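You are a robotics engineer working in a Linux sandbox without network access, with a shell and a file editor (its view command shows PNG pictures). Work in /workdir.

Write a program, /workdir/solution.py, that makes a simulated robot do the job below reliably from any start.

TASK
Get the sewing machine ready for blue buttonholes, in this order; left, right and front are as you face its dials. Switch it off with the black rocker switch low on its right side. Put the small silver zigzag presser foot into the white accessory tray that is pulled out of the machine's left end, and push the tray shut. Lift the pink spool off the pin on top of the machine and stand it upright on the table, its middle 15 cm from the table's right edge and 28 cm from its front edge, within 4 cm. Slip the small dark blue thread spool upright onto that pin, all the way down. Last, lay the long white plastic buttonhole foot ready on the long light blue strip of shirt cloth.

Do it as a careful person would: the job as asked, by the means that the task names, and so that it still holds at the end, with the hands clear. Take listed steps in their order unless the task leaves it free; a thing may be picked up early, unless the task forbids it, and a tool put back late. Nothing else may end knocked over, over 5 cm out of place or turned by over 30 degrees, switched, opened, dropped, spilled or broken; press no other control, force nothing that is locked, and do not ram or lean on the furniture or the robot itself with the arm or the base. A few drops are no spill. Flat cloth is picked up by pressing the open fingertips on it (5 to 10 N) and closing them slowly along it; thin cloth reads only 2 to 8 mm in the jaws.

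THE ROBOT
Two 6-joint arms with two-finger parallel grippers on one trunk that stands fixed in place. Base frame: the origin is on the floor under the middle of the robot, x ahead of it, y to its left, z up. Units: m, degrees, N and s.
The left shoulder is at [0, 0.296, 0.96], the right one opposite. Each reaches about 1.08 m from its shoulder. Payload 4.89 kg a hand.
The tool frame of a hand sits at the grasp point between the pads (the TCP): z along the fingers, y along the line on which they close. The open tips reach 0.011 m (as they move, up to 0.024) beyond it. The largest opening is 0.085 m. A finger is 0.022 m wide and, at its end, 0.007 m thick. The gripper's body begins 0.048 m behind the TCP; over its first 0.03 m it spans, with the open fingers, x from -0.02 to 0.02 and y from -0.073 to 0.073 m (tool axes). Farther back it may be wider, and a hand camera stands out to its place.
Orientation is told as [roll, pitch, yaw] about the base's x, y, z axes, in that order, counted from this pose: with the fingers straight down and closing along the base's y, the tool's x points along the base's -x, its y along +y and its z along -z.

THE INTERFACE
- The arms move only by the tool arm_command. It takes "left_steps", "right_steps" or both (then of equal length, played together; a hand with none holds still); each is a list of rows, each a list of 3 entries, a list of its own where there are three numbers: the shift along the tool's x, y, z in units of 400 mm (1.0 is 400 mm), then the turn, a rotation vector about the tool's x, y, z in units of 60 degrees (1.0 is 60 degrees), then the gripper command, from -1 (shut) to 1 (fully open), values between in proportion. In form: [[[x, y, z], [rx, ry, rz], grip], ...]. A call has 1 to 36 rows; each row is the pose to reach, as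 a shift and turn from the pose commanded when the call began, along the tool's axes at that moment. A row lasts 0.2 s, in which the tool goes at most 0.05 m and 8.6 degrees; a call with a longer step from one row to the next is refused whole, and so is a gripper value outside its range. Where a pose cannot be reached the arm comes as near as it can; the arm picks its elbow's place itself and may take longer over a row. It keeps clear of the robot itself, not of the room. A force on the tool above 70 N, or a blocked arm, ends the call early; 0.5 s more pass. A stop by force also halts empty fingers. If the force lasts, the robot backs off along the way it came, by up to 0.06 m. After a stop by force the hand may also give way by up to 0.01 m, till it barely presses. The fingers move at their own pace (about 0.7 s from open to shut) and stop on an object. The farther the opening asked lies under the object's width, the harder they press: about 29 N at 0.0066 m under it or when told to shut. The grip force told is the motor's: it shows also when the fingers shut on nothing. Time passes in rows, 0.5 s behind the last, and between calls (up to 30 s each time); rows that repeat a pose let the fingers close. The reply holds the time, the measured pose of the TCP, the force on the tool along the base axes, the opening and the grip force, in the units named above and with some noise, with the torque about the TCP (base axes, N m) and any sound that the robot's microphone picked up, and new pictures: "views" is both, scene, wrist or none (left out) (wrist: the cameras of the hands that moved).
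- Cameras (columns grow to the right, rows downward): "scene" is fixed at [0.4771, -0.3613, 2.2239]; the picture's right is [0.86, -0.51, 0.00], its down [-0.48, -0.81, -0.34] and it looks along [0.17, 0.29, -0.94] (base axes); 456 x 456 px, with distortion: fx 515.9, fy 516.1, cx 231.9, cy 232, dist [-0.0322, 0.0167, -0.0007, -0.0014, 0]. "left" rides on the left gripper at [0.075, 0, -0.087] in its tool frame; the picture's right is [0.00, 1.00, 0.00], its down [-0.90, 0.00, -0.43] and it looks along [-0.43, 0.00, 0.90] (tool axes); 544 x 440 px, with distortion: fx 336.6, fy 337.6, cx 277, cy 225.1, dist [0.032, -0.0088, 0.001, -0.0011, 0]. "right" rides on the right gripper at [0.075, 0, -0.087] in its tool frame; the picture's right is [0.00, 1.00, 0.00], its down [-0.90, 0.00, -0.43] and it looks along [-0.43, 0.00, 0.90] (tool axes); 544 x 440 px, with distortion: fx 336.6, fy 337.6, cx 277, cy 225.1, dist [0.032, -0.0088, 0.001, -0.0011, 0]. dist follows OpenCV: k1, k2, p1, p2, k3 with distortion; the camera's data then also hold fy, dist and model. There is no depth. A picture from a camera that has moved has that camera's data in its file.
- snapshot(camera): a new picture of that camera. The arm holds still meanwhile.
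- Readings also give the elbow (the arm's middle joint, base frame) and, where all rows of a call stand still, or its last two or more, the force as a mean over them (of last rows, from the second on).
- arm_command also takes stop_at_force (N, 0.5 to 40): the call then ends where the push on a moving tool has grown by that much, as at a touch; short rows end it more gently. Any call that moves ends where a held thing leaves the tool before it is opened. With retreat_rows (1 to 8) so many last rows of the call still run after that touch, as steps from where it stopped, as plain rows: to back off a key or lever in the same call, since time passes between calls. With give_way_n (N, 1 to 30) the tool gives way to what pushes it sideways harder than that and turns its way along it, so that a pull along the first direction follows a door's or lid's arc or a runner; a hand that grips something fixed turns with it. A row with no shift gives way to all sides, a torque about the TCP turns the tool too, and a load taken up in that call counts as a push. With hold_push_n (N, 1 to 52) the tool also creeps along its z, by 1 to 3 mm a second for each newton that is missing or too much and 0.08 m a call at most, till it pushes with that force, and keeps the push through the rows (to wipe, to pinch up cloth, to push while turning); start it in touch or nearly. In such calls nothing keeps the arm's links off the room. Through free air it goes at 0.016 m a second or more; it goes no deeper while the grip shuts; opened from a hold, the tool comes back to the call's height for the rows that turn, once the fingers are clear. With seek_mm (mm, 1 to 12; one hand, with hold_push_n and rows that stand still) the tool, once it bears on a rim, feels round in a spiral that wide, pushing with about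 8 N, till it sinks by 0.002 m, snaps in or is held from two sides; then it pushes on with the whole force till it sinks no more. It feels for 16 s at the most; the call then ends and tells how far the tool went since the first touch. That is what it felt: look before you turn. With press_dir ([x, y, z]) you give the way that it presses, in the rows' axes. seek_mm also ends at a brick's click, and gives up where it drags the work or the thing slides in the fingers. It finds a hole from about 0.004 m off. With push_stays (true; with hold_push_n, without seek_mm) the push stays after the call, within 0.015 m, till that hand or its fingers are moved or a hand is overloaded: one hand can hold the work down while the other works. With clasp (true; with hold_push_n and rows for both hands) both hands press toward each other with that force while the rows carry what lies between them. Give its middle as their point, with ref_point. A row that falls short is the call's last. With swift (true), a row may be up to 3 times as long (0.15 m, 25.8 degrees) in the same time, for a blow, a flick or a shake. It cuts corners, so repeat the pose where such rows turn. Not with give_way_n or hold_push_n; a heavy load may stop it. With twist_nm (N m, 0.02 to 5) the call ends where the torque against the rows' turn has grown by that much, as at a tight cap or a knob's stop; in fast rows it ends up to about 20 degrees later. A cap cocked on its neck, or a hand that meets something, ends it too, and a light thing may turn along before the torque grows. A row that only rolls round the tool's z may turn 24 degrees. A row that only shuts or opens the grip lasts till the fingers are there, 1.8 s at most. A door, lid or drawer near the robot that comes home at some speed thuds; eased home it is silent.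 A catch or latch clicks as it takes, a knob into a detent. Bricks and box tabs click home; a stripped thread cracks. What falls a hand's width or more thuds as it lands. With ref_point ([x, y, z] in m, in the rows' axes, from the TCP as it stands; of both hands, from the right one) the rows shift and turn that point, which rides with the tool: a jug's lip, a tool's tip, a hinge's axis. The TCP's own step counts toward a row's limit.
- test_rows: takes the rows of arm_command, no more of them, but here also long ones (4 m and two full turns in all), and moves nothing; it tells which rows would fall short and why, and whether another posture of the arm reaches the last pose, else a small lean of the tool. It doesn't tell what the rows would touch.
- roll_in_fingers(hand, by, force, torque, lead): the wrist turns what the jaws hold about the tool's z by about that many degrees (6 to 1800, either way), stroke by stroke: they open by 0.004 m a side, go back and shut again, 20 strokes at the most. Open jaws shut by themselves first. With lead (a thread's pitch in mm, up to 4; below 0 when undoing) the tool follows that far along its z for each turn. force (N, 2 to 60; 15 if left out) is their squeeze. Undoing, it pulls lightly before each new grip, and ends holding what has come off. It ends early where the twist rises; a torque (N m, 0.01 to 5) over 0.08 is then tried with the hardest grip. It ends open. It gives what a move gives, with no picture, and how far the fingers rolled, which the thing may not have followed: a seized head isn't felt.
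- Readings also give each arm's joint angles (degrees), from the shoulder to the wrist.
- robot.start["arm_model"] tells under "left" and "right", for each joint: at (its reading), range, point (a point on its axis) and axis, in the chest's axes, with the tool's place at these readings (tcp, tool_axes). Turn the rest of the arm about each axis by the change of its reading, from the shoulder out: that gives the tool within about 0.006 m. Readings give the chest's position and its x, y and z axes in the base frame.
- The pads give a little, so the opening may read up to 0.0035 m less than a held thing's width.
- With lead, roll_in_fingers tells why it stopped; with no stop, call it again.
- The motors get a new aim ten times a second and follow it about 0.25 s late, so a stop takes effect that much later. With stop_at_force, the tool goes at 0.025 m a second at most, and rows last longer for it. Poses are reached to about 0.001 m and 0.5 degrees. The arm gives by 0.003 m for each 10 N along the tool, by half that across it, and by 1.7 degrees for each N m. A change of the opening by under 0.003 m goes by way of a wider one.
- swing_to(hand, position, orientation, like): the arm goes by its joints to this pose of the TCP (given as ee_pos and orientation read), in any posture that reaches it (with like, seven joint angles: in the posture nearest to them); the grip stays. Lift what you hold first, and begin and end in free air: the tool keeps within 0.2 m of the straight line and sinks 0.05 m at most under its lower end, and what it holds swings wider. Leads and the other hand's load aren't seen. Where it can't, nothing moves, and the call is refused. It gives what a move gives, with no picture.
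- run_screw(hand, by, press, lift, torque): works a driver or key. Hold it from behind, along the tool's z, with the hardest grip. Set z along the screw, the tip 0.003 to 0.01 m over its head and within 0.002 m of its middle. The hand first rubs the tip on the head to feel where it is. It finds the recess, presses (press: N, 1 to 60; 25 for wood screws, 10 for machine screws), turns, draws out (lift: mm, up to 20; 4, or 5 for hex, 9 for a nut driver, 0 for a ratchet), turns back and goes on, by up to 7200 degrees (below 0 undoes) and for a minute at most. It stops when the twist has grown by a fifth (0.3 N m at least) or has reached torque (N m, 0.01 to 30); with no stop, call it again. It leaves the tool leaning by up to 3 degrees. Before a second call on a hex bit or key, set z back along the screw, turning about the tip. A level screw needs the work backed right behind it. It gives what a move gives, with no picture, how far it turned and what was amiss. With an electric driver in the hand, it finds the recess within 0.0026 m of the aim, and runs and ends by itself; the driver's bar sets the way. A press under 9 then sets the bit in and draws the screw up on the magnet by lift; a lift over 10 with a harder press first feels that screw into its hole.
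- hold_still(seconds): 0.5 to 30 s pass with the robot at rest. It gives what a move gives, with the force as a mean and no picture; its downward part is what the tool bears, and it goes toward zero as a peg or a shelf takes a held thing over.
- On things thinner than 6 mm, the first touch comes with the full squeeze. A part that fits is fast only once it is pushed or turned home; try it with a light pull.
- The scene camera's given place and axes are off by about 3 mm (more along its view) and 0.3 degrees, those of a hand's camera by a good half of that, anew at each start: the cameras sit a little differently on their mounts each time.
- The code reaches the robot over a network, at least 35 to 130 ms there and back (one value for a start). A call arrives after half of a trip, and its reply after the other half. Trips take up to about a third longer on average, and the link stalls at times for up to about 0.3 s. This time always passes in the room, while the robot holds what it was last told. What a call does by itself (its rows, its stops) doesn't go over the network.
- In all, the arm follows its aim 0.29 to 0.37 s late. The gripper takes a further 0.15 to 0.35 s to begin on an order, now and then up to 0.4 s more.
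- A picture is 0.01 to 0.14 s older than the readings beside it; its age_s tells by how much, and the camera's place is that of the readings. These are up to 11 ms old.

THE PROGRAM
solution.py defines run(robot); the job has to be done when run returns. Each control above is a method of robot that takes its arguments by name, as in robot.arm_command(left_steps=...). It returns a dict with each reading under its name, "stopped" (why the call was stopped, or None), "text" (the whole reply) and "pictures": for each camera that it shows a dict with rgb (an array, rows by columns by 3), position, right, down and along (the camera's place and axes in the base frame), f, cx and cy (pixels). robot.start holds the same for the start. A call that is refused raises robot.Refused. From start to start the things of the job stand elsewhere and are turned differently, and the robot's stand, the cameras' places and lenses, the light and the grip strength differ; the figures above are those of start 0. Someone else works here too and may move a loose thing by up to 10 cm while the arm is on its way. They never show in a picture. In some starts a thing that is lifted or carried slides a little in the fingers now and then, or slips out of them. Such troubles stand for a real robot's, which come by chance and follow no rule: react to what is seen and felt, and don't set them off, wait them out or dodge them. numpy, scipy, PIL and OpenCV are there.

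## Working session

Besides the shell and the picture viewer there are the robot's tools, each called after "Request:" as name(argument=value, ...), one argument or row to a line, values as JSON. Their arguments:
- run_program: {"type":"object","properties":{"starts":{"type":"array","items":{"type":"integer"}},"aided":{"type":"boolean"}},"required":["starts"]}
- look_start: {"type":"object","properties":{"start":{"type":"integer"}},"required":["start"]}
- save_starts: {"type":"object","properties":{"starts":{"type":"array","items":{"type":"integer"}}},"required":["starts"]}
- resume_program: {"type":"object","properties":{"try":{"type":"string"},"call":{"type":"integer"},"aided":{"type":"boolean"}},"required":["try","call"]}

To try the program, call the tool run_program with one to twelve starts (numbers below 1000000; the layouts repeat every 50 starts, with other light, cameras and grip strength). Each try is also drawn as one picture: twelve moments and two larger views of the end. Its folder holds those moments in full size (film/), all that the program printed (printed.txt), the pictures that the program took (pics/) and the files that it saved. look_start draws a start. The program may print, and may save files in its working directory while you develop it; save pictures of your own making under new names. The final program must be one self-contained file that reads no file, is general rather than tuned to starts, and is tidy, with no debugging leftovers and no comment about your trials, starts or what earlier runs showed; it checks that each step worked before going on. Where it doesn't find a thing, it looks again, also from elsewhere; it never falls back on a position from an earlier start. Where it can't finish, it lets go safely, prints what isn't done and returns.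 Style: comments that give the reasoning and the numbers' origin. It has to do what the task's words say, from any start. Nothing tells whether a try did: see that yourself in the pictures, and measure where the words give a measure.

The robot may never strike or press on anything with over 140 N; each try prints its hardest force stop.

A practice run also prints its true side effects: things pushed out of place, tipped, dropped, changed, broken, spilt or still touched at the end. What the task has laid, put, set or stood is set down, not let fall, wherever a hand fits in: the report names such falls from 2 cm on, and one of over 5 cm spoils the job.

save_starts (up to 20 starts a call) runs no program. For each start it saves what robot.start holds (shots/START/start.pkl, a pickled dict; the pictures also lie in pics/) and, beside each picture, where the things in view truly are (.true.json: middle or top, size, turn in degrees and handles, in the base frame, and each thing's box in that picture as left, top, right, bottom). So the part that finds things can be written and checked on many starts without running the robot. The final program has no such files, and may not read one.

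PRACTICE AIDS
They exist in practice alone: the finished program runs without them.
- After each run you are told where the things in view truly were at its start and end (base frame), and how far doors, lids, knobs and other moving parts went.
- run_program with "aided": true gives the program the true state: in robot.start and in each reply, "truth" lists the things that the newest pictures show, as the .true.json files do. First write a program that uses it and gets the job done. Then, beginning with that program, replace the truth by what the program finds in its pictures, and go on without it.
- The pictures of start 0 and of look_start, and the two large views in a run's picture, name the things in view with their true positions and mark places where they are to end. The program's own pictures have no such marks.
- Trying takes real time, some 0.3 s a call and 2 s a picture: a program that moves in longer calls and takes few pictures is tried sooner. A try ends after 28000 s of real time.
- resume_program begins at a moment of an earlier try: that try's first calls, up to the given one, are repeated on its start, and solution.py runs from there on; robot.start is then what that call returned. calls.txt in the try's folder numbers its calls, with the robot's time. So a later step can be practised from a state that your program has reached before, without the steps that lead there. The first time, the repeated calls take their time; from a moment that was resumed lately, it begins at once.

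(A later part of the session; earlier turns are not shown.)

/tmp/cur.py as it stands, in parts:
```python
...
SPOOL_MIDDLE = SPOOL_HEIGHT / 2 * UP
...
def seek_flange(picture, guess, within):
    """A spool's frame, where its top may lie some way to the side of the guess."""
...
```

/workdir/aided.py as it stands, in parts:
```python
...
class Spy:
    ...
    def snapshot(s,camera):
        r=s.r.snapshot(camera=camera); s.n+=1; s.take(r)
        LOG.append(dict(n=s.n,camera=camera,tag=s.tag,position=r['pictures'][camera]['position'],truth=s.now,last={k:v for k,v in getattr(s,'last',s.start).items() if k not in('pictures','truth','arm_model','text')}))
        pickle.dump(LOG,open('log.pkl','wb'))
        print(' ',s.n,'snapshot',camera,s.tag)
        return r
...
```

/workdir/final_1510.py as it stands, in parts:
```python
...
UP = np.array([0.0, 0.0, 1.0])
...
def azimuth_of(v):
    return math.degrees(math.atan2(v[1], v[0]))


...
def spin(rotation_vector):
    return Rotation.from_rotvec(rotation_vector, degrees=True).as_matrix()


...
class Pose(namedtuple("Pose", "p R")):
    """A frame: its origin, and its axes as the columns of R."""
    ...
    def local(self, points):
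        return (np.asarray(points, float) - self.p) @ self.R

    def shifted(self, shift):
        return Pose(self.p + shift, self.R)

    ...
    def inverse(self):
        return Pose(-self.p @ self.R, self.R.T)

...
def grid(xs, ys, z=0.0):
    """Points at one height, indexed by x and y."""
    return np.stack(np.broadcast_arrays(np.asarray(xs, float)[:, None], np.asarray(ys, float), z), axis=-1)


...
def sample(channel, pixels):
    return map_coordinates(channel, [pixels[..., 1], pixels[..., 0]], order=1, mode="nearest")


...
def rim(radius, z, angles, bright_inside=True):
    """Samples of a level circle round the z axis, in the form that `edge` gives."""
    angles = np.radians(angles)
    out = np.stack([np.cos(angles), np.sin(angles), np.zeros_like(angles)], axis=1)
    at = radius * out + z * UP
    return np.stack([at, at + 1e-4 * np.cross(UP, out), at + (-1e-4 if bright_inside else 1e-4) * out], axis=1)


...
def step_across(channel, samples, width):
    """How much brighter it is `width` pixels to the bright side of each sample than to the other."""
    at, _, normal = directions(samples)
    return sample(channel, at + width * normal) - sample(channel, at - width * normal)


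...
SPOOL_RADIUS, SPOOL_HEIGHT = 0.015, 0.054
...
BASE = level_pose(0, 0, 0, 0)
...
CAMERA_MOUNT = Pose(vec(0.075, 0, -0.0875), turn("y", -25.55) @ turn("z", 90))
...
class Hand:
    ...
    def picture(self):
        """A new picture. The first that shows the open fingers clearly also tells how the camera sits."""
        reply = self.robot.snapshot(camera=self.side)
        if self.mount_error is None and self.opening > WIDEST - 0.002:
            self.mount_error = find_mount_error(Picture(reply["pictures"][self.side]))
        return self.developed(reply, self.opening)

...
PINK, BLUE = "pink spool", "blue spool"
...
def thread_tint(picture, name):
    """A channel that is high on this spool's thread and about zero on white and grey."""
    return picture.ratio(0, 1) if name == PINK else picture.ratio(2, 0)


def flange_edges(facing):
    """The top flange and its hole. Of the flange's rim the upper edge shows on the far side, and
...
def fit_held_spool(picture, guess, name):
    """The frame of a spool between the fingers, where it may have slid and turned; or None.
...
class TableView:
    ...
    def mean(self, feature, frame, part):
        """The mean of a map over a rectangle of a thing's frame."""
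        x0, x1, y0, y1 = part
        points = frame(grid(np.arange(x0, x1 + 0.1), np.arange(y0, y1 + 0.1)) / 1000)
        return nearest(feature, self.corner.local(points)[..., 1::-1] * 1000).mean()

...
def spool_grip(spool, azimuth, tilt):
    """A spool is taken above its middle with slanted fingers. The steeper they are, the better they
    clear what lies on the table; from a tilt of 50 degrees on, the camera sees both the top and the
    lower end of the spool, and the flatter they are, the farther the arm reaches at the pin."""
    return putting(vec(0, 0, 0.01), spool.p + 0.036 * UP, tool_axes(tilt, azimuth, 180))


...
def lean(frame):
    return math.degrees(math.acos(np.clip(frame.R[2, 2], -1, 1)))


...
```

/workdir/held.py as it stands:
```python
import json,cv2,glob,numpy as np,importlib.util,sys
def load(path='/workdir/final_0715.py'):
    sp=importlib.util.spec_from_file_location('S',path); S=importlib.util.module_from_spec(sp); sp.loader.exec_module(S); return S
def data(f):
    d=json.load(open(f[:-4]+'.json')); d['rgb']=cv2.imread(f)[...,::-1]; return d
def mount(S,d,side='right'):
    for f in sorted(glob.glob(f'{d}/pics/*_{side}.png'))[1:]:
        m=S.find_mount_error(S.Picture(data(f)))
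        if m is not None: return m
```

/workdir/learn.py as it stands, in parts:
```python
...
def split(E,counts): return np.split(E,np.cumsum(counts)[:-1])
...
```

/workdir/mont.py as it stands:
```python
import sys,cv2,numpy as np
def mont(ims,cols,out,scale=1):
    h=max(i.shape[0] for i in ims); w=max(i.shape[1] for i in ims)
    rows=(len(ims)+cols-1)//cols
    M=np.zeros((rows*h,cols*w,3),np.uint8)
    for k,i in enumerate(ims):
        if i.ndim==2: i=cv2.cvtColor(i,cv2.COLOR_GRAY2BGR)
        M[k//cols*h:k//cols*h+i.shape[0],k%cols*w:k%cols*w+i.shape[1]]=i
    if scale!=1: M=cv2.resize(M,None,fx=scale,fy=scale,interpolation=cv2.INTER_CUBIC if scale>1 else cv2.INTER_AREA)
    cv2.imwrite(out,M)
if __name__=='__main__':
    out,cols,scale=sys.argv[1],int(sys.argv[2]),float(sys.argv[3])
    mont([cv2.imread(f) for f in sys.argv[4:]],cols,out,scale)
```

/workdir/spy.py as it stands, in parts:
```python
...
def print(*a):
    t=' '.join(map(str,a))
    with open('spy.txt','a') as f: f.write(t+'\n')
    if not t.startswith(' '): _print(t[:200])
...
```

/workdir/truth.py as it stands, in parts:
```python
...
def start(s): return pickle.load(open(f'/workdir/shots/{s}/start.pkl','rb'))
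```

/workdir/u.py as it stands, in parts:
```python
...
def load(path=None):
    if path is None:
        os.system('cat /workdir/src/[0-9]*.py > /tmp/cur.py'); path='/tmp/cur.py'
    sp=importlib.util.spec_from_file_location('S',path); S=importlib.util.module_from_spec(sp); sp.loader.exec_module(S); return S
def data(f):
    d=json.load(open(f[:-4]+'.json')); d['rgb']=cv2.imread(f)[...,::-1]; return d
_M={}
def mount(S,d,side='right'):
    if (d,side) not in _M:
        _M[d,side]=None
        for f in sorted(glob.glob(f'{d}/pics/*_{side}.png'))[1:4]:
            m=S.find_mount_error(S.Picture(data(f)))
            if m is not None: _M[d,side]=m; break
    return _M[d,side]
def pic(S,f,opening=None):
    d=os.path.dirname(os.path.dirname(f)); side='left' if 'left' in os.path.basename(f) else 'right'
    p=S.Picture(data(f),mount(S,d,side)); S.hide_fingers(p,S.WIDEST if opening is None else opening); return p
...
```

View /workdir/v/a.png

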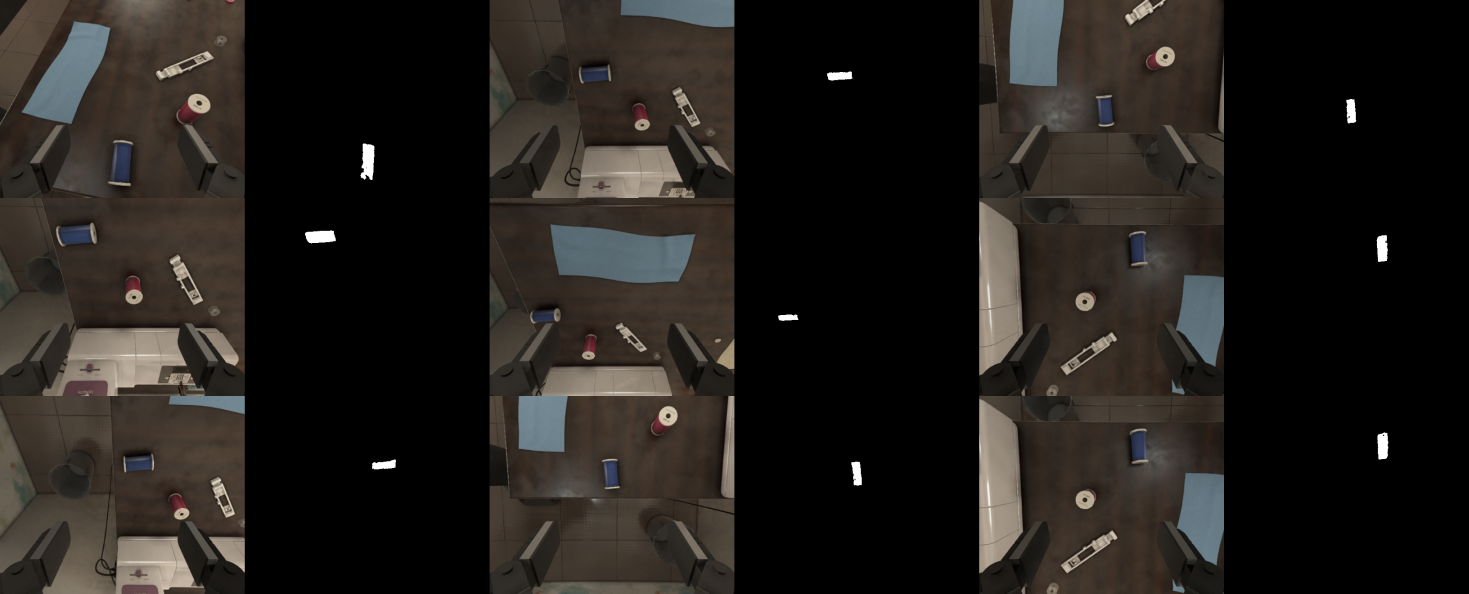

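```bash
cd /workdir && for s in 210 292; do ls runs/057_start$s/pics/*.png | tr '\n' ' ' | sed "s#runs/057_start$s/pics/##g; s/.png//g"; echo; done; A=runs/057_start204/pics; B=runs/057_start205/pics; python mont.py v/a.png 4 0.62 $A/053_left.png $A/068_left.png $A/075_left.png $A/093_left.png $A/100_left.png $A/114_left.png $A/118_left.png $A/139_left.png $B/052_left.png $B/064_left.png $B/068_left.png $B/072_left.png $B/086_left.png $B/090_left.png $B/105_left.png $B/110_left.png
```

```text
000_left 000_right 000_scene 003_left 007_right 013_right 016_right 022_right 028_right 038_right 045_left 048_left 052_left 055_left 070_left 074_left 077_left 081_left 111_left 126_left 133_right 137_right 150_right 157_right 161_right 163_right 167_right 170_right 174_right 186_right 197_right 203_left 206_left 209_left 228_left 231_left 238_right 
000_left 000_right 000_scene 003_left 007_right 013_right 016_right 022_right 028_right 037_right 043_left 047_left 051_left 065_left 070_left 074_left 103_left 119_left 127_right 131_right 143_right 150_right 154_right 156_right 161_right 164_right 168_right 180_right 191_right 198_left 201_left 204_left 216_left 220_left 223_left 240_left 243_left 250_right 
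```

View /workdir/v/a.png

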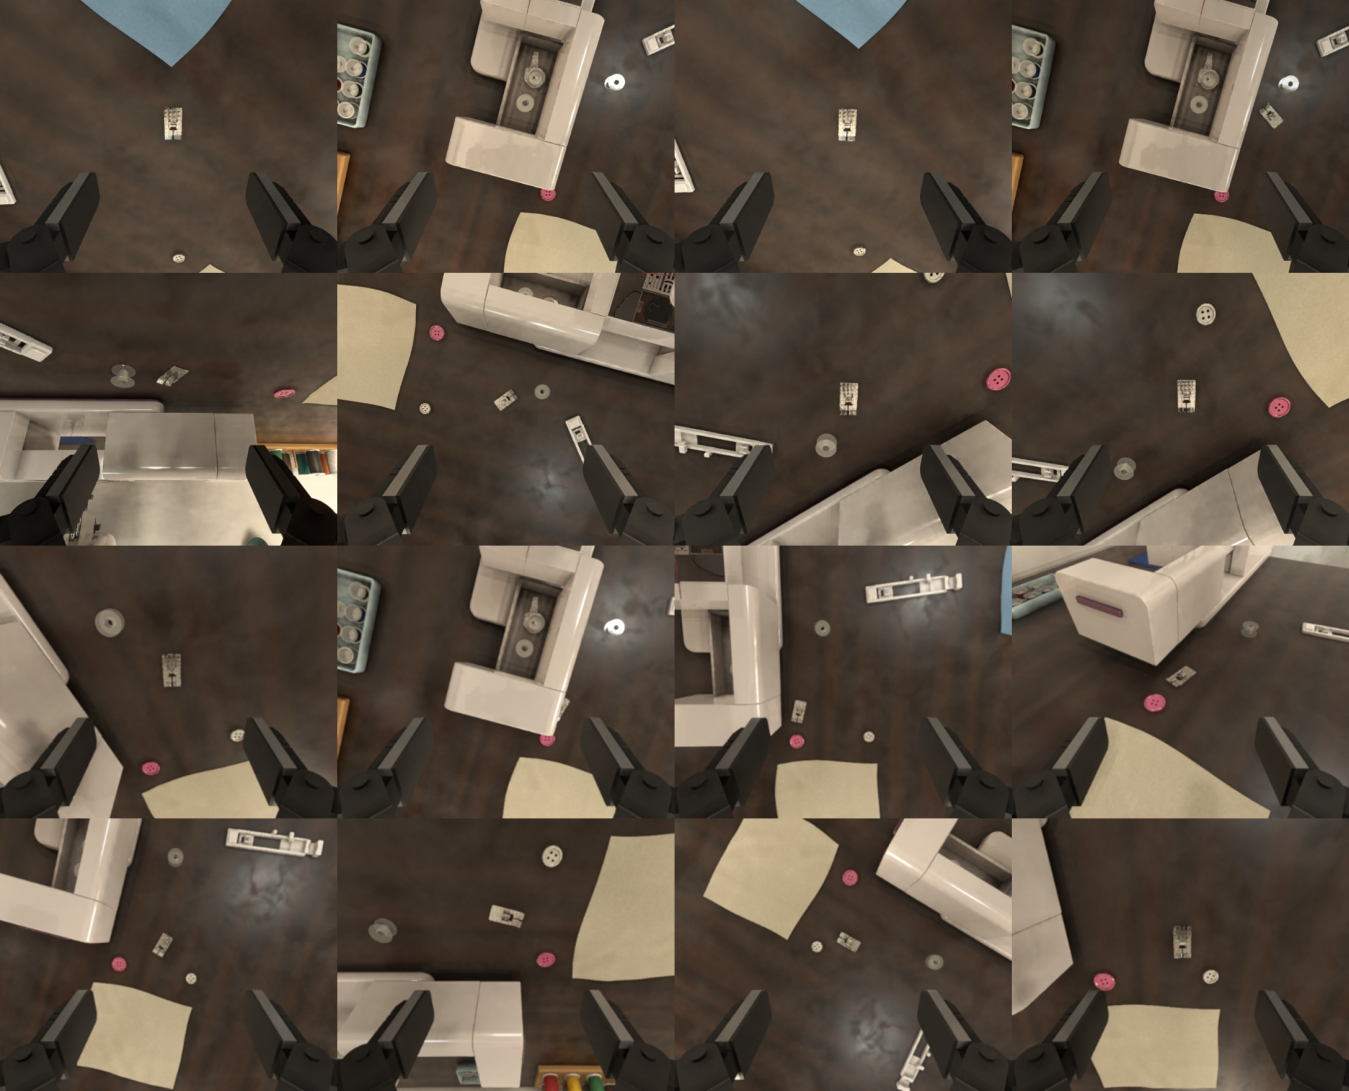

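```bash
cd /workdir && grep -l "made out" runs/*/printed.txt | tr '\n' ' '; echo; ls runs | wc -l; grep -h "Trouble" runs/04[0-9]*/printed.txt runs/05*/printed.txt | sort | uniq -c | sort -rn | head -30; cat t43.py | head -40; cat runs/057_start204/pics/235_right.json
```

```text
runs/049_start169/printed.txt runs/057_start204/printed.txt runs/057_start205/printed.txt 
239
      9 Trouble: the blue spool is nowhere to be seen on the table.
      5 Trouble: the zigzag foot slipped out of the fingers.
      5 Trouble: the fingertips met something beside the zigzag foot.
      4 Trouble: the fingers missed the zigzag foot.
      4 Trouble: the fingers missed the buttonhole foot.
      4 Trouble: the buttonhole foot slipped out of the fingers.
      3 Trouble: the zigzag foot is not where it was seen.
      3 Trouble: the blue spool is not to be made out in the fingers.
      2     raise Trouble(f"the {name} is nowhere to be seen on the table")
      1 Trouble: the zigzag foot is nowhere to be seen on the table.
      1 Trouble: the blue spool slipped out of the fingers.
      1 Trouble: the blue spool is not where it was seen.
      1 <run_path>.Trouble: the zigzag foot is nowhere to be seen on the table
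      1 <run_path>.Trouble: the blue spool is nowhere to be seen on the table
import pickle,numpy as np,itertools,sys
from held import *
N=load('/tmp/N.py'); globals().update({k:v for k,v in vars(N).items() if not k.startswith('__')})
class R: start=pickle.load(open('shots/192/start.pkl','rb'))
job=Job(R); room=job.room; room.machine=level_pose(.87,-.076,0,0); room.table=room.machine.shifted(vec(-.515,-.074,0))
job.place(CLOTH,level_pose(.432,.065,TABLE_Z,90)); job.place(BLUE,level_pose(.565,-.049,TABLE_Z,0)); job.place(BUTTONHOLE,level_pose(.611,.082,TABLE_Z,-14))
job.right.angles=vec(-20,-20,95,75,90,-20)
hand=job.left; name=ZIGZAG; tips=tip_length(SLIDE_OPENING)
for x,y,yaw in ((.74,.124,40),(.742,.124,40),(.746,.124,40),(.75,.124,90),(.755,.124,90),(.74,.02,0),(.74,.25,20)):
    foot=level_pose(x,y,TABLE_Z,yaw); job.place(ZIGZAG,foot)
    shifts=list(job.ways_out(hand,name,foot)); print(x,y,yaw,[(round(azimuth_of(s)),round(np.linalg.norm(s),3)) for s in shifts[:8]])
    for shift in shifts[:5]:
        azimuth=azimuth_of(-shift)
        along,across,_=level_pose(*foot.p,azimuth).local(foot_balls(foot,name)[:,:3]).T
        out=[]
        for m in (.008,.005):
          spot=foot.p+(along[np.abs(across)<.014].max()+m)*heading(azimuth)
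          for tilt in (15,30,45,55,65):
            g=max(hand.gap([p.backed(.09)]+[p.shifted(s*shift) for s in np.linspace(0,1,6)],SLIDE_OPENING,(name,)) for p in [putting(vec(side*FINGER_HALF_WIDTH,0,tips),spot,tool_axes(tilt,azimuth,roll)) for side,roll in((1,0),(-1,180))])
            out.append(f'{max(g,-.099)*1000:5.1f}')
          out.append('|')
        print('   ',round(azimuth),*out)
{"position": [0.798, -0.0482, 1.2791], "right": [0.7067, -0.7075, 0.0031], "down": [-0.6308, -0.632, -0.4501], "along": [0.3205, 0.3161, -0.893], "f": 336.6, "cx": 277.0, "cy": 225.1, "fy": 337.6, "dist": [0.032, -0.0088, 0.001, -0.0011, 0], "model": "radial", "age_s": 0.048}
```

```bash
cd /workdir && cat > t47.py <<'E'
# collect pictures with a spool in the shut fingers
from u import *
import pickle
S=load('final_1510.py'); out=[]
for d in sorted(glob.glob('runs/0[2-5]*')):
    for f in sorted(glob.glob(d+'/pics/*_right.png')+glob.glob(d+'/pics/*_left.png')):
        j=json.load(open(f[:-4]+'.json'))
        if 'position' not in j or os.path.basename(f).startswith('000'): continue
        R=np.column_stack([j['right'],j['down'],j['along']]); tool=S.Pose(np.array(j['position']),R)@S.CAMERA_MOUNT.inverse()
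        tilt=np.degrees(np.arccos(-tool.R[2,2]))
        if not(45<tilt<80 and tool.R[2,0]>0): continue
        if not(0.79<tool.p[2]<0.85 or 1.14<tool.p[2]<1.19): continue
        im=cv2.imread(f,0)
        out.append((f,tool.p[2],tilt,float(im[330:420,165:205].mean()),float(im[330:420,345:385].mean()),float(im[270:330,40:100].std())))
pickle.dump(out,open('/tmp/cand.pkl','wb')); print(len(out))
E
python t47.py; python - <<'E'
import pickle,numpy as np
o=pickle.load(open('/tmp/cand.pkl','rb'))
for x in o:
    if '057_start20[45]' and ('057_start204' in x[0] or '057_start205' in x[0]): print(x[0][5:],*np.round(x[1:],3))
E
```

```text
309
057_start204/pics/184_right.png 1.176 52.168 161.926 107.851 39.486
057_start204/pics/200_right.png 0.822 51.857 65.123 47.606 57.806
057_start204/pics/211_right.png 1.176 52.094 147.759 102.329 33.566
057_start204/pics/224_right.png 0.803 51.988 39.78 37.584 5.388
057_start204/pics/235_right.png 1.166 52.299 51.762 46.512 62.024
057_start204/pics/237_right.png 1.182 52.193 54.509 49.199 63.67
057_start204/pics/241_right.png 0.82 52.017 48.892 56.746 6.164
057_start204/pics/243_right.png 0.836 52.03 47.224 55.041 3.708
057_start204/pics/295_right.png 1.174 56.054 165.924 109.766 45.652
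057_start204/pics/297_right.png 1.19 56.072 107.255 79.701 13.778
057_start204/pics/369_right.png 0.803 55.934 33.796 33.159 3.837
057_start204/pics/380_right.png 1.165 55.772 50.184 45.482 50.61
057_start204/pics/390_right.png 1.173 55.999 159.864 107.369 44.483
057_start205/pics/072_left.png 0.818 67.857 172.601 89.414 11.95
057_start205/pics/158_right.png 1.174 52.171 134.457 102.434 3.079
057_start205/pics/174_right.png 0.822 52.203 42.046 37.587 12.324
057_start205/pics/185_right.png 1.175 51.847 153.35 110.888 5.35
057_start205/pics/198_right.png 0.804 52.052 47.807 42.556 5.534
057_start205/pics/209_right.png 1.166 51.657 48.679 42.239 20.407
057_start205/pics/211_right.png 1.182 52.116 46.434 40.435 29.036
057_start205/pics/215_right.png 0.822 52.206 49.715 53.638 8.862
057_start205/pics/226_right.png 1.172 56.2 163.246 108.178 19.393
057_start205/pics/228_right.png 1.19 56.209 105.407 85.465 3.304
057_start205/pics/239_right.png 0.803 56.334 50.744 45.149 5.355
057_start205/pics/250_right.png 1.165 56.099 47.707 42.24 54.951
057_start205/pics/261_right.png 1.174 55.788 161.786 111.247 19.144/workdir/t47.py:10: RuntimeWarning: invalid value encountered in arccos
  tilt=np.degrees(np.arccos(-tool.R[2,2]))
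```

```bash
cd /workdir && ls -d runs/*/pics | wc -l; df -h /workdir | tail -1; cat > t48.py <<'E'
from u import *
import pickle
from mont import mont
o=pickle.load(open('/tmp/cand.pkl','rb'))
print(sorted({x[0][5:8] for x in o}))
sel=[x for x in o if ((1.15<x[1]<1.169 or 0.812<x[1]<0.84) or (x[1]>1.169 and x[3]<75 and x[4]<60)) and x[2]<62]
pickle.dump(sel,open('/tmp/sel.pkl','wb'))
ims=[]
for k,x in enumerate(sel):
    im=cv2.imread(x[0])[220:440,190:360].copy(); im=np.uint8(255*(im/255.)**.7); cv2.putText(im,str(k),(2,14),0,.5,(0,255,0),1); ims.append(im)
print(len(ims)); mont(ims,15,'v/a.png',0.55)
E
python t48.py
```

```text
58
/dev/vda        252G  2.7G   79G   4% /
['038', '039', '040', '049', '050', '051', '052', '053', '056', '057']
103
```

View /workdir/v/a.png

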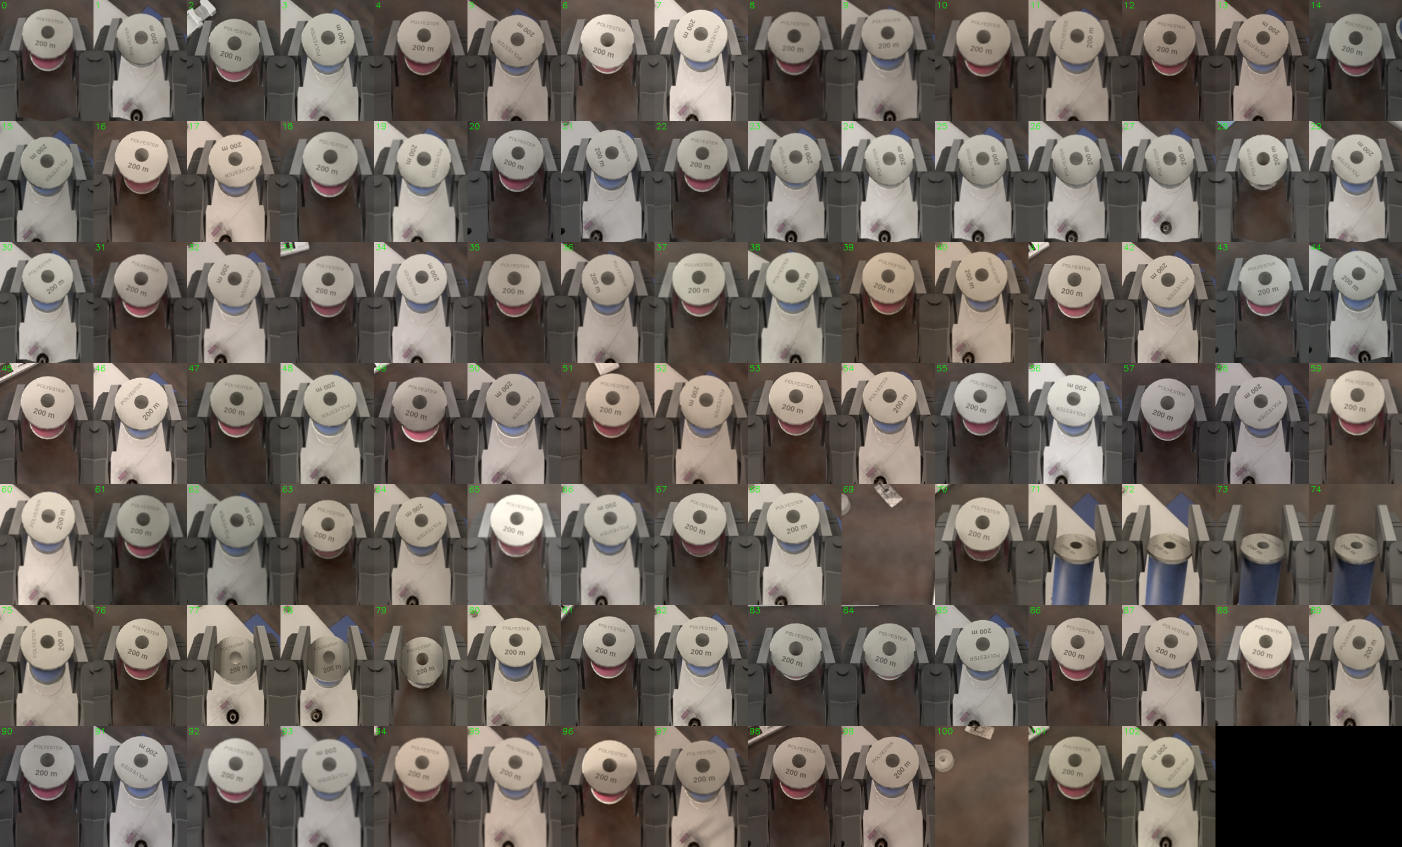

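```bash
cd /workdir && cat > t49.py <<'E'
from u import *
import pickle,time
from mont import mont
S=load('final_1510.py'); globals().update({k:v for k,v in vars(S).items() if not k.startswith('__') and k not in('cv2','np')})
def seek_held_spool(picture, tool, guess, name):
    """A rough frame of a spool that may have slid and swung far between the pads; or None."""
    facing = azimuth_of(guess.local(picture.camera.p))
    top, across = guess(SPOOL_HEIGHT * UP), tool.R[:, 1]
    steps = np.arange(-0.025, 0.0251, 0.001)
    shifts = grid(steps, steps).reshape(-1, 3)[:, [0, 2, 1]] @ tool.R.T
    tint = thread_tint(picture, name)
    options = []
    for angle in range(-80, 81, 8):
        axes = spin(angle * across) @ guess.R
        spool = Pose(top - axes @ (SPOOL_HEIGHT * UP), axes)
        facing = azimuth_of(spool.local(picture.camera.p))
        edges = spool(flange_edges(facing))
        pixels = picture.pixels(edges + shifts[:, None, None]).reshape(-1, 3, 2)
        rim_ = np.abs(step_across(picture.shade, pixels, 2.5)).clip(max=3).reshape(len(shifts), -1).mean(axis=1)
        spool = spool.shifted(shifts[rim_.argmax()])
        side = spool([rim(0.012, z, [facing])[0, 0] for z in np.arange(0.005, 0.04, 0.005)])
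        t = np.mean(sample(tint, picture.pixels(side))) - np.median(sample(tint, picture.pixels(spool(rim(0.009, SPOOL_HEIGHT, range(0, 360, 20))[:, 0]))))
        options.append((rim_.max(), t, angle, spool))
    return options
sel=pickle.load(open('/tmp/sel.pkl','rb')); ims=[]
for k in (71,72,73,74,77,78,79,1,28,43,63,65,84,85,86,87):
    f=sel[k][0]; p=pic(S,f,0.028); j=data(f); R=np.column_stack([j['right'],j['down'],j['along']]); tool=Pose(np.array(j['position']),R)@CAMERA_MOUNT.inverse()
    name=BLUE if (sel[k][1]>1 or k in(73,74,79)) else PINK
    guess=tool@spool_grip(BASE,0,52).inverse()
    t=time.time(); o=seek_held_spool(p,tool,guess,name); t=time.time()-t
    old=fit_held_spool(p,guess,name)
    print(k,f'{t:.1f}s','old',old and round(lean(old),1),[(a,round(r,2),round(t,2)) for r,t,a,_ in sorted(o,key=lambda x:-x[0])[:5]])
    sp=max(o,key=lambda x:x[0]+0.5*x[1])[3]; print('     slide',(1000*guess.local(sp(SPOOL_HEIGHT*UP))-[0,0,54]).round(1),round(lean(sp)))
    im=cv2.resize(np.uint8(255*(p.rgb[...,::-1]/255)**.7),None,fx=2,fy=2)
    for z,r in ((SPOOL_HEIGHT,.015),(SPOOL_HEIGHT,.0039),(0,.015)):
        for q in p.pixels(sp(rim(r,z,range(0,360,10))[:,0])): cv2.circle(im,tuple(np.int32(2*q+.5)),1,(0,255,0),-1)
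    ims.append(im[440:880,380:720])
mont(ims,8,'v/a.png',0.5)
E
python t49.py
```

```text
71 0.9s old None [(-48, np.float32(2.16), np.float32(0.82)), (-56, np.float32(2.1), np.float32(0.81)), (-64, np.float32(1.93), np.float32(0.8)), (56, np.float32(1.91), np.float32(0.18)), (64, np.float32(1.89), np.float32(0.09))]
     slide [-11.1   0.  -14.2] 48
72 0.8s old None [(-48, np.float32(2.18), np.float32(0.81)), (-56, np.float32(2.11), np.float32(0.81)), (-64, np.float32(1.93), np.float32(0.81)), (56, np.float32(1.86), np.float32(0.13)), (64, np.float32(1.85), np.float32(0.05))]
     slide [-11.1  -0.  -14.2] 48
73 0.9s old None [(-48, np.float32(2.42), np.float32(0.73)), (-56, np.float32(2.26), np.float32(0.74)), (-40, np.float32(1.98), np.float32(0.73)), (-80, np.float32(1.94), np.float32(0.76)), (-64, np.float32(1.83), np.float32(0.74))]
     slide [ -9.1  -0.  -24.6] 48
74 0.9s old None [(-48, np.float32(2.4), np.float32(0.72)), (-56, np.float32(2.23), np.float32(0.73)), (-40, np.float32(1.94), np.float32(0.72)), (-80, np.float32(1.88), np.float32(0.75)), (-64, np.float32(1.82), np.float32(0.72))]
     slide [ -9.1  -0.  -24.6] 48
77 1.0s old None [(40, np.float32(1.84), np.float32(-0.01)), (32, np.float32(1.82), np.float32(0.04)), (48, np.float32(1.81), np.float32(-0.06)), (-32, np.float32(1.71), np.float32(0.01)), (-16, np.float32(1.7), np.float32(0.05))]
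     slide [-10.5   0.    4.4] 32
78 0.8s old 1.6 [(-24, np.float32(1.98), np.float32(0.06)), (32, np.float32(1.88), np.float32(0.01)), (48, np.float32(1.87), np.float32(-0.1)), (-16, np.float32(1.84), np.float32(0.08)), (40, np.float32(1.84), np.float32(-0.07))]
     slide [-8.2  0.  -2.4] 24
79 0.8s old 3.1 [(-8, np.float32(2.38), np.float32(-0.12)), (0, np.float32(2.38), np.float32(0.03)), (-16, np.float32(2.38), np.float32(-0.13)), (8, np.float32(2.36), np.float32(0.0)), (16, np.float32(2.35), np.float32(-0.0))]
     slide [ -6.4   0.  -17.9] 0
1 0.9s old None [(16, np.float32(2.76), np.float32(-0.0)), (8, np.float32(2.71), np.float32(-0.01)), (0, np.float32(2.71), np.float32(0.02)), (24, np.float32(2.66), np.float32(0.01)), (32, np.float32(2.58), np.float32(-0.03))]
     slide [-1.3  0.  -6.6] 16
28 0.8s old None [(8, np.float32(2.86), np.float32(0.0)), (24, np.float32(2.86), np.float32(-0.0)), (16, np.float32(2.85), np.float32(-0.0)), (0, np.float32(2.82), np.float32(0.02)), (32, np.float32(2.78), np.float32(0.1))]
     slide [ 1.2 -0.  -9.8] 8
43 0.8s old 0.0 [(24, np.float32(2.98), np.float32(-0.0)), (16, np.float32(2.98), np.float32(0.0)), (8, np.float32(2.98), np.float32(0.0)), (0, np.float32(2.97), np.float32(0.45)), (-8, np.float32(2.97), np.float32(0.37))]
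     slide [-2.3 -0.  -4.6] 0
63 0.9s old 1.2 [(0, np.float32(2.99), np.float32(0.2)), (8, np.float32(2.99), np.float32(0.01)), (16, np.float32(2.98), np.float32(0.02)), (24, np.float32(2.98), np.float32(-0.01)), (32, np.float32(2.92), np.float32(0.06))]
     slide [-1.5 -0.  -5.2] 0
65 0.8s old 0.6 [(16, np.float32(3.0), np.float32(0.0)), (32, np.float32(3.0), np.float32(0.06)), (8, np.float32(3.0), np.float32(0.0)), (0, np.float32(3.0), np.float32(0.36)), (24, np.float32(3.0), np.float32(-0.04))]
     slide [ 0.3 -0.  -2.8] 0
84 0.8s old None [(0, np.float32(2.93), np.float32(0.09)), (8, np.float32(2.92), np.float32(0.01)), (24, np.float32(2.92), np.float32(-0.01)), (16, np.float32(2.91), np.float32(0.0)), (32, np.float32(2.81), np.float32(0.09))]
     slide [-1.5  0.  -5.2] 0
85 0.8s old 0.8 [(16, np.float32(2.84), np.float32(0.0)), (8, np.float32(2.83), np.float32(-0.01)), (-8, np.float32(2.81), np.float32(0.17)), (0, np.float32(2.81), np.float32(0.24)), (24, np.float32(2.81), np.float32(0.01))]
     slide [ 1.1 -0.  -3.4] 0
86 0.9s old 0.0 [(0, np.float32(3.0), np.float32(0.5)), (16, np.float32(3.0), np.float32(-0.0)), (24, np.float32(3.0), np.float32(-0.0)), (-8, np.float32(3.0), np.float32(0.38)), (8, np.float32(3.0), np.float32(-0.0))]
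     slide [-0.4 -0.  -2.2] 0
87 0.9s old 1.0 [(16, np.float32(2.91), np.float32(-0.0)), (8, np.float32(2.88), np.float32(-0.01)), (24, np.float32(2.88), np.float32(0.0)), (0, np.float32(2.88), np.float32(0.29)), (-8, np.float32(2.83), np.float32(0.18))]
     slide [ 1.1 -0.  -3.4] 0
```

View /workdir/v/a.png

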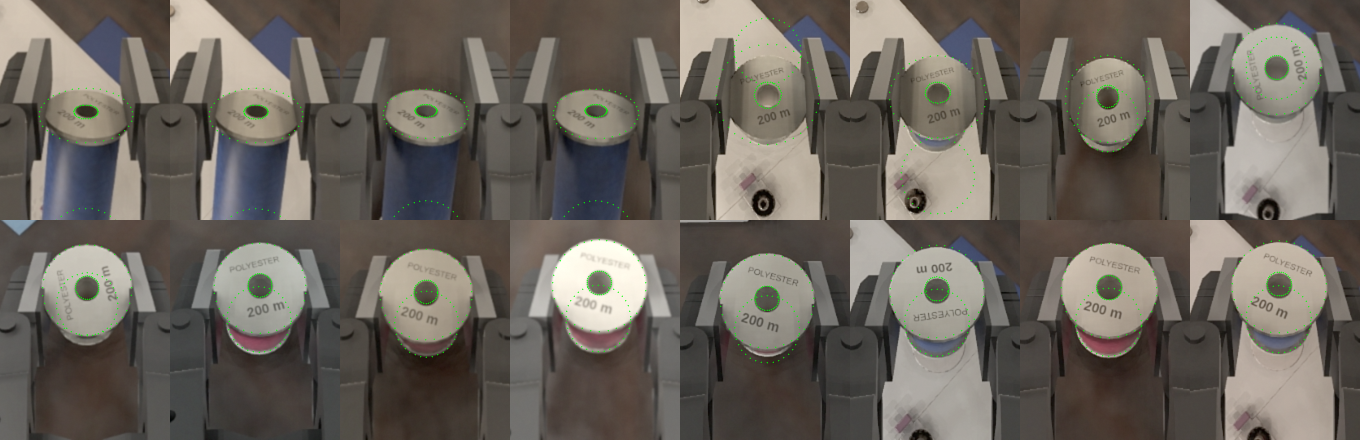

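```bash
cd /workdir && python - <<'E'
import glob,os
d='runs/057_start204'
L=[l.split() for l in open(d+'/calls.txt')]
sn=[l for l in L if l[-1]=='snapshot']; ps=[os.path.basename(f) for f in sorted(glob.glob(d+'/pics/*.png'))][3:]
print(len(sn),len(ps))
m={s[0]:p for s,p in zip(sn,ps)}
i=[k for k,l in enumerate(L) if m.get(l[0])=='224_right.png'][0]
for l in L[i-2:i+26]: print(*l,m.get(l[0],''))
E
head -3 runs/057_start204/calls.txt
```

```text
75 75
185 335.7 s arm_command 
186 338.6 s arm_command 
187 338.7 s snapshot 224_right.png
188 339.9 s arm_command 
189 342.1 s arm_command 
190 343.3 s arm_command 
191 347.3 s arm_command 
192 348.9 s arm_command 
193 351.7 s arm_command 
194 354.1 s arm_command 
195 355.6 s arm_command 
196 357.0 s arm_command 
197 357.1 s snapshot 235_right.png
198 358.4 s arm_command 
199 358.5 s snapshot 237_right.png
200 359.9 s arm_command 
201 363.1 s arm_command 
202 365.5 s arm_command 
203 365.6 s snapshot 241_right.png
204 367.0 s arm_command 
205 367.1 s snapshot 243_right.png
206 368.4 s arm_command 
207 369.9 s arm_command 
208 371.1 s arm_command 
209 372.7 s arm_command 
210 374.5 s arm_command 
211 376.1 s arm_command 
212 376.3 s snapshot 251_right.png
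1 0.2 s test_rows
2 2.6 s arm_command
3 2.7 s snapshot
```

```bash
cd /workdir && cat > solution.py <<'E'
def run(robot):
    r = robot.snapshot(camera="right")
    print({k: v for k, v in robot.start.items() if k.startswith("right")})
    print([t for t in r.get("truth", []) if "spool" in t["name"] and t["centre"][2] > 0.85] if isinstance(r.get("truth"), list) else r.get("truth"))
E
```

```text
(no output)
```

Request:
resume_program(
  try="057_start204",
  call=193,
  aided=true,
)

```text
start 204: the program crashed; ended at 352 s after 1 calls; force stops 0; side effects: spool blue is still touched; picture: runs/058_start204/film.png
truly, at the start (base frame, m): power switch middle [0.774, -0.099, 0.818], turned to 12.0 degrees (shut -12.0, open 12.0); zigzag presser foot middle [0.469, 0.261, 0.763], turned 127.0 degrees; accessory tray top [0.779, 0.262, 0.782], turned -90.0 degrees; accessory tray middle [0.771, 0.304, 0.812], slid to 0.1 (shut 0.0, open 0.1); thread spool middle [0.82, -0.026, 1.081], turned -59.0 degrees; table right end top [0.635, 0.09, 0.76], turned -90.0 degrees; thread spool middle [0.535, 0.048, 0.787], turned -60.0 degrees; spool pin top [0.82, -0.026, 1.054], turned -90.0 degrees; white buttonhole foot middle [0.61, 0.138, 0.764], turned 129.0 degrees; shirt placket strip middle [0.382, 0.115, 0.761]; stitch dial middle [0.731, -0.046, 1.0], turned to -60.0 degrees (shut -100.0, open 100.0); winder spindle middle [0.776, -0.056, 1.06], turned to -0.0 degrees (shut 0.0, open 360.0); bobbin winder middle [0.776, -0.049, 1.056], slid to 0.0 (shut 0.0, open 0.01)
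truly, at the end (base frame, m): power switch middle [0.774, -0.099, 0.818], turned to -12.0 degrees (shut -12.0, open 12.0); zigzag presser foot middle [0.783, 0.165, 0.785], turned 91.0 degrees; accessory tray top [0.779, 0.162, 0.782], turned -90.0 degrees; accessory tray middle [0.771, 0.204, 0.812], slid to 0.0 (shut 0.0, open 0.1); thread spool middle [0.604, 0.039, 0.787], turned -24.0 degrees; table right end top [0.635, 0.09, 0.76], turned -90.0 degrees; thread spool middle [0.63, 0.135, 1.076], turned -89.0 degrees; spool pin top [0.82, -0.026, 1.054], turned -90.0 degrees; white buttonhole foot middle [0.611, 0.152, 0.764], turned 126.0 degrees; shirt placket strip middle [0.382, 0.115, 0.761]; thread tension dial middle [0.734, 0.113, 1.008], turned to -0.0 degrees (shut -50.0, open 50.0); thread take-up lever middle [0.752, 0.148, 1.025], turned to 0.0 degrees (shut 0.0, open 48.0); reverse key middle [0.737, 0.175, 0.972], slid to -0.0 (shut 0.0, open 0.003); start and stop key middle [0.737, 0.175, 0.946], slid to -0.0 (shut 0.0, open 0.003); stitch dial middle [0.731, -0.046, 1.0], turned to -60.0 degrees (shut -100.0, open 100.0); bobbin winder middle [0.776, -0.049, 1.056], slid to 0.0 (shut 0.0, open 0.01)
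truly, parts that move: power switch turns from -12 (shut) to 12 (open) degrees: 12 at the start, -12 to 12 on the way, -12 at the end; accessory tray slides from 0 (shut) to 100 (open) mm: 100 at the start, -0 to 100 on the way, 0 at the end; stitch dial turns from -100 (shut) to 100 (open) degrees: -60 at the start, -60 to -60 on the way, -60 at the end; winder spindle turns from 0 (shut) to 360 (open) degrees: -0 at the start, -0 to -0 on the way, -0 at the end; bobbin winder slides from 0 (shut) to 10 (open) mm: 0 at the start, 0 to 0 on the way, 0 at the end; thread tension dial turns from -50 (shut) to 50 (open) degrees: -0 at the start, -0 to -0 on the way, -0 at the end; reverse key slides from 0 (shut) to 3 (open) mm: -0 at the start, -0 to -0 on the way, -0 at the end; hand wheel turns from 0 (shut) to 360 (open) degrees: 0 at the start, 0 to 0 on the way, 0 at the end
{'right_ee_pos': [0.6326, 0.1381, 1.109], 'right_orientation': [-0.3, 51.9, -135.4], 'right_contact_force': [0.0, 0.5, -0.2], 'right_wrist_torque': [-0.01, -0.03, -0.01], 'right_opening': 0.0279, 'right_grip_force': 39.6, 'right_joint angles': [31.3, 24.5, 0.0, 90.5, 166.1, 79.3, 171.7], 'right_elbow': [0.2044, -0.3218, 1.3476], "right joints allow a turn about the tool's z of": [0.0, -340.0]}
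Traceback (most recent call last):
  File "solution.py", line 4, in run
    print([t for t in r.get("truth", []) if "spool" in t["name"] and t["centre"][2] > 0.85] if isinstance(r.get("truth"), list) else r.get("truth"))
                                                                     ~^^^^^^^^^^
KeyError: 'centre'
```

Request:
resume_program(
  try="057_start204",
  call=194,
  aided=true,
)

```text
start 204: the program crashed; ended at 354 s after 1 calls; force stops 0; side effects: spool blue tipped; spool blue is still touched; picture: runs/059_start204/film.png
truly, at the start (base frame, m): power switch middle [0.774, -0.099, 0.818], turned to 12.0 degrees (shut -12.0, open 12.0); zigzag presser foot middle [0.469, 0.261, 0.763], turned 127.0 degrees; accessory tray top [0.779, 0.262, 0.782], turned -90.0 degrees; accessory tray middle [0.771, 0.304, 0.812], slid to 0.1 (shut 0.0, open 0.1); thread spool middle [0.82, -0.026, 1.081], turned -59.0 degrees; table right end top [0.635, 0.09, 0.76], turned -90.0 degrees; thread spool middle [0.535, 0.048, 0.787], turned -60.0 degrees; spool pin top [0.82, -0.026, 1.054], turned -90.0 degrees; white buttonhole foot middle [0.61, 0.138, 0.764], turned 129.0 degrees; shirt placket strip middle [0.382, 0.115, 0.761]; stitch dial middle [0.731, -0.046, 1.0], turned to -60.0 degrees (shut -100.0, open 100.0); winder spindle middle [0.776, -0.056, 1.06], turned to -0.0 degrees (shut 0.0, open 360.0); bobbin winder middle [0.776, -0.049, 1.056], slid to 0.0 (shut 0.0, open 0.01)
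truly, at the end (base frame, m): accessory tray middle [0.771, 0.204, 0.812], slid to 0.0 (shut 0.0, open 0.1); thread spool middle [0.604, 0.039, 0.787], turned -24.0 degrees; table right end top [0.635, 0.09, 0.76], turned -90.0 degrees; thread spool middle [0.766, -0.012, 1.082], turned -82.0 degrees; spool pin top [0.82, -0.026, 1.054], turned -90.0 degrees; white buttonhole foot middle [0.611, 0.152, 0.764], turned 126.0 degrees; shirt placket strip middle [0.382, 0.115, 0.761]; stitch dial middle [0.731, -0.046, 1.0], turned to -60.0 degrees (shut -100.0, open 100.0); hand wheel middle [0.797, -0.109, 0.998], turned to 0.0 degrees (shut 0.0, open 360.0); thread tension dial middle [0.734, 0.113, 1.008], turned to -0.0 degrees (shut -50.0, open 50.0); thread take-up lever middle [0.752, 0.148, 1.025], turned to 0.0 degrees (shut 0.0, open 48.0); stitch length dial middle [0.731, -0.046, 0.928], turned to 45.0 degrees (shut -90.0, open 90.0); sewing machine middle [0.792, 0.08, 0.937], turned -90.0 degrees; start and stop key middle [0.737, 0.175, 0.946], slid to -0.0 (shut 0.0, open 0.003); speed slider middle [0.733, -0.046, 0.867], slid to 0.0 (shut -0.015, open 0.015); sewing machine plug middle [1.098, -0.01, 0.9], turned -90.0 degrees
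truly, parts that move: power switch turns from -12 (shut) to 12 (open) degrees: 12 at the start, -12 to 12 on the way, -12 at the end; accessory tray slides from 0 (shut) to 100 (open) mm: 100 at the start, 0 to 100 on the way, 0 at the end; stitch dial turns from -100 (shut) to 100 (open) degrees: -60 at the start, -60 to -60 on the way, -60 at the end; winder spindle turns from 0 (shut) to 360 (open) degrees: -0 at the start, -0 to -0 on the way, -0 at the end; bobbin winder slides from 0 (shut) to 10 (open) mm: 0 at the start, 0 to 0 on the way, 0 at the end; thread tension dial turns from -50 (shut) to 50 (open) degrees: -0 at the start, -0 to -0 on the way, -0 at the end; start and stop key slides from 0 (shut) to 3 (open) mm: -0 at the start, -0 to -0 on the way, -0 at the end; stitch length dial turns from -90 (shut) to 90 (open) degrees: 45 at the start, 45 to 45 on the way, 45 at the end
{'right_ee_pos': [0.7823, 0.001, 1.1078], 'right_orientation': [-0.3, 51.9, -135.4], 'right_contact_force': [-0.7, 0.6, 0.8], 'right_wrist_torque': [0.0, 0.02, 0.0], 'right_opening': 0.0279, 'right_grip_force': 39.4, 'right_joint angles': [14.2, 29.4, 0.0, 82.5, 159.6, 66.2, 160.0], 'right_elbow': [0.26, -0.3628, 1.329], "right joints allow a turn about the tool's z of": [10.0, -330.0]}
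Traceback (most recent call last):
  File "solution.py", line 4, in run
    print([t for t in r.get("truth", []) if "spool" in t["name"] and t["centre"][2] > 0.85] if isinstance(r.get("truth"), list) else r.get("truth"))
                                                                     ~^^^^^^^^^^
KeyError: 'centre'
```

```bash
cd /workdir && cp final_1510.py solution.py; ls runs | tail -3; ls runs/058*/pics runs/059*/pics
```

```text
057_start292
058_start204
059_start204
runs/058_start204/pics:
232_right.json
232_right.png

runs/059_start204/pics:
234_right.json
234_right.png
```

```bash
cd /workdir && cat > t50.py <<'E'
from u import *
import pickle,time,u
from mont import mont
S=load(); globals().update({k:v for k,v in vars(S).items() if not k.startswith('__') and k not in('cv2','np')})
ims=[]
for f in ('runs/058_start204/pics/232_right.png','runs/059_start204/pics/234_right.png'):
    u._M[os.path.dirname(os.path.dirname(f)),'right']=mount(S,'runs/057_start204')
    p=pic(S,f,0.028); j=data(f); R=np.column_stack([j['right'],j['down'],j['along']]); tool=Pose(np.array(j['position']),R)@CAMERA_MOUNT.inverse()
    guess=tool@spool_grip(BASE,0,52).inverse(); print(guess.p)
    a=seek_flange(p,guess,.012); b=fit_held_spool(p,guess,BLUE)
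    print(a and a(SPOOL_MIDDLE),b and (b(SPOOL_MIDDLE),lean(b)))
    ims.append(cv2.imread(f))
mont(ims,2,'v/a.png',1)
E
python t50.py
```

```text
[0.63803541 0.14388894 1.06752799]
None None
[0.78768965 0.00666521 1.06643492]
None None
```

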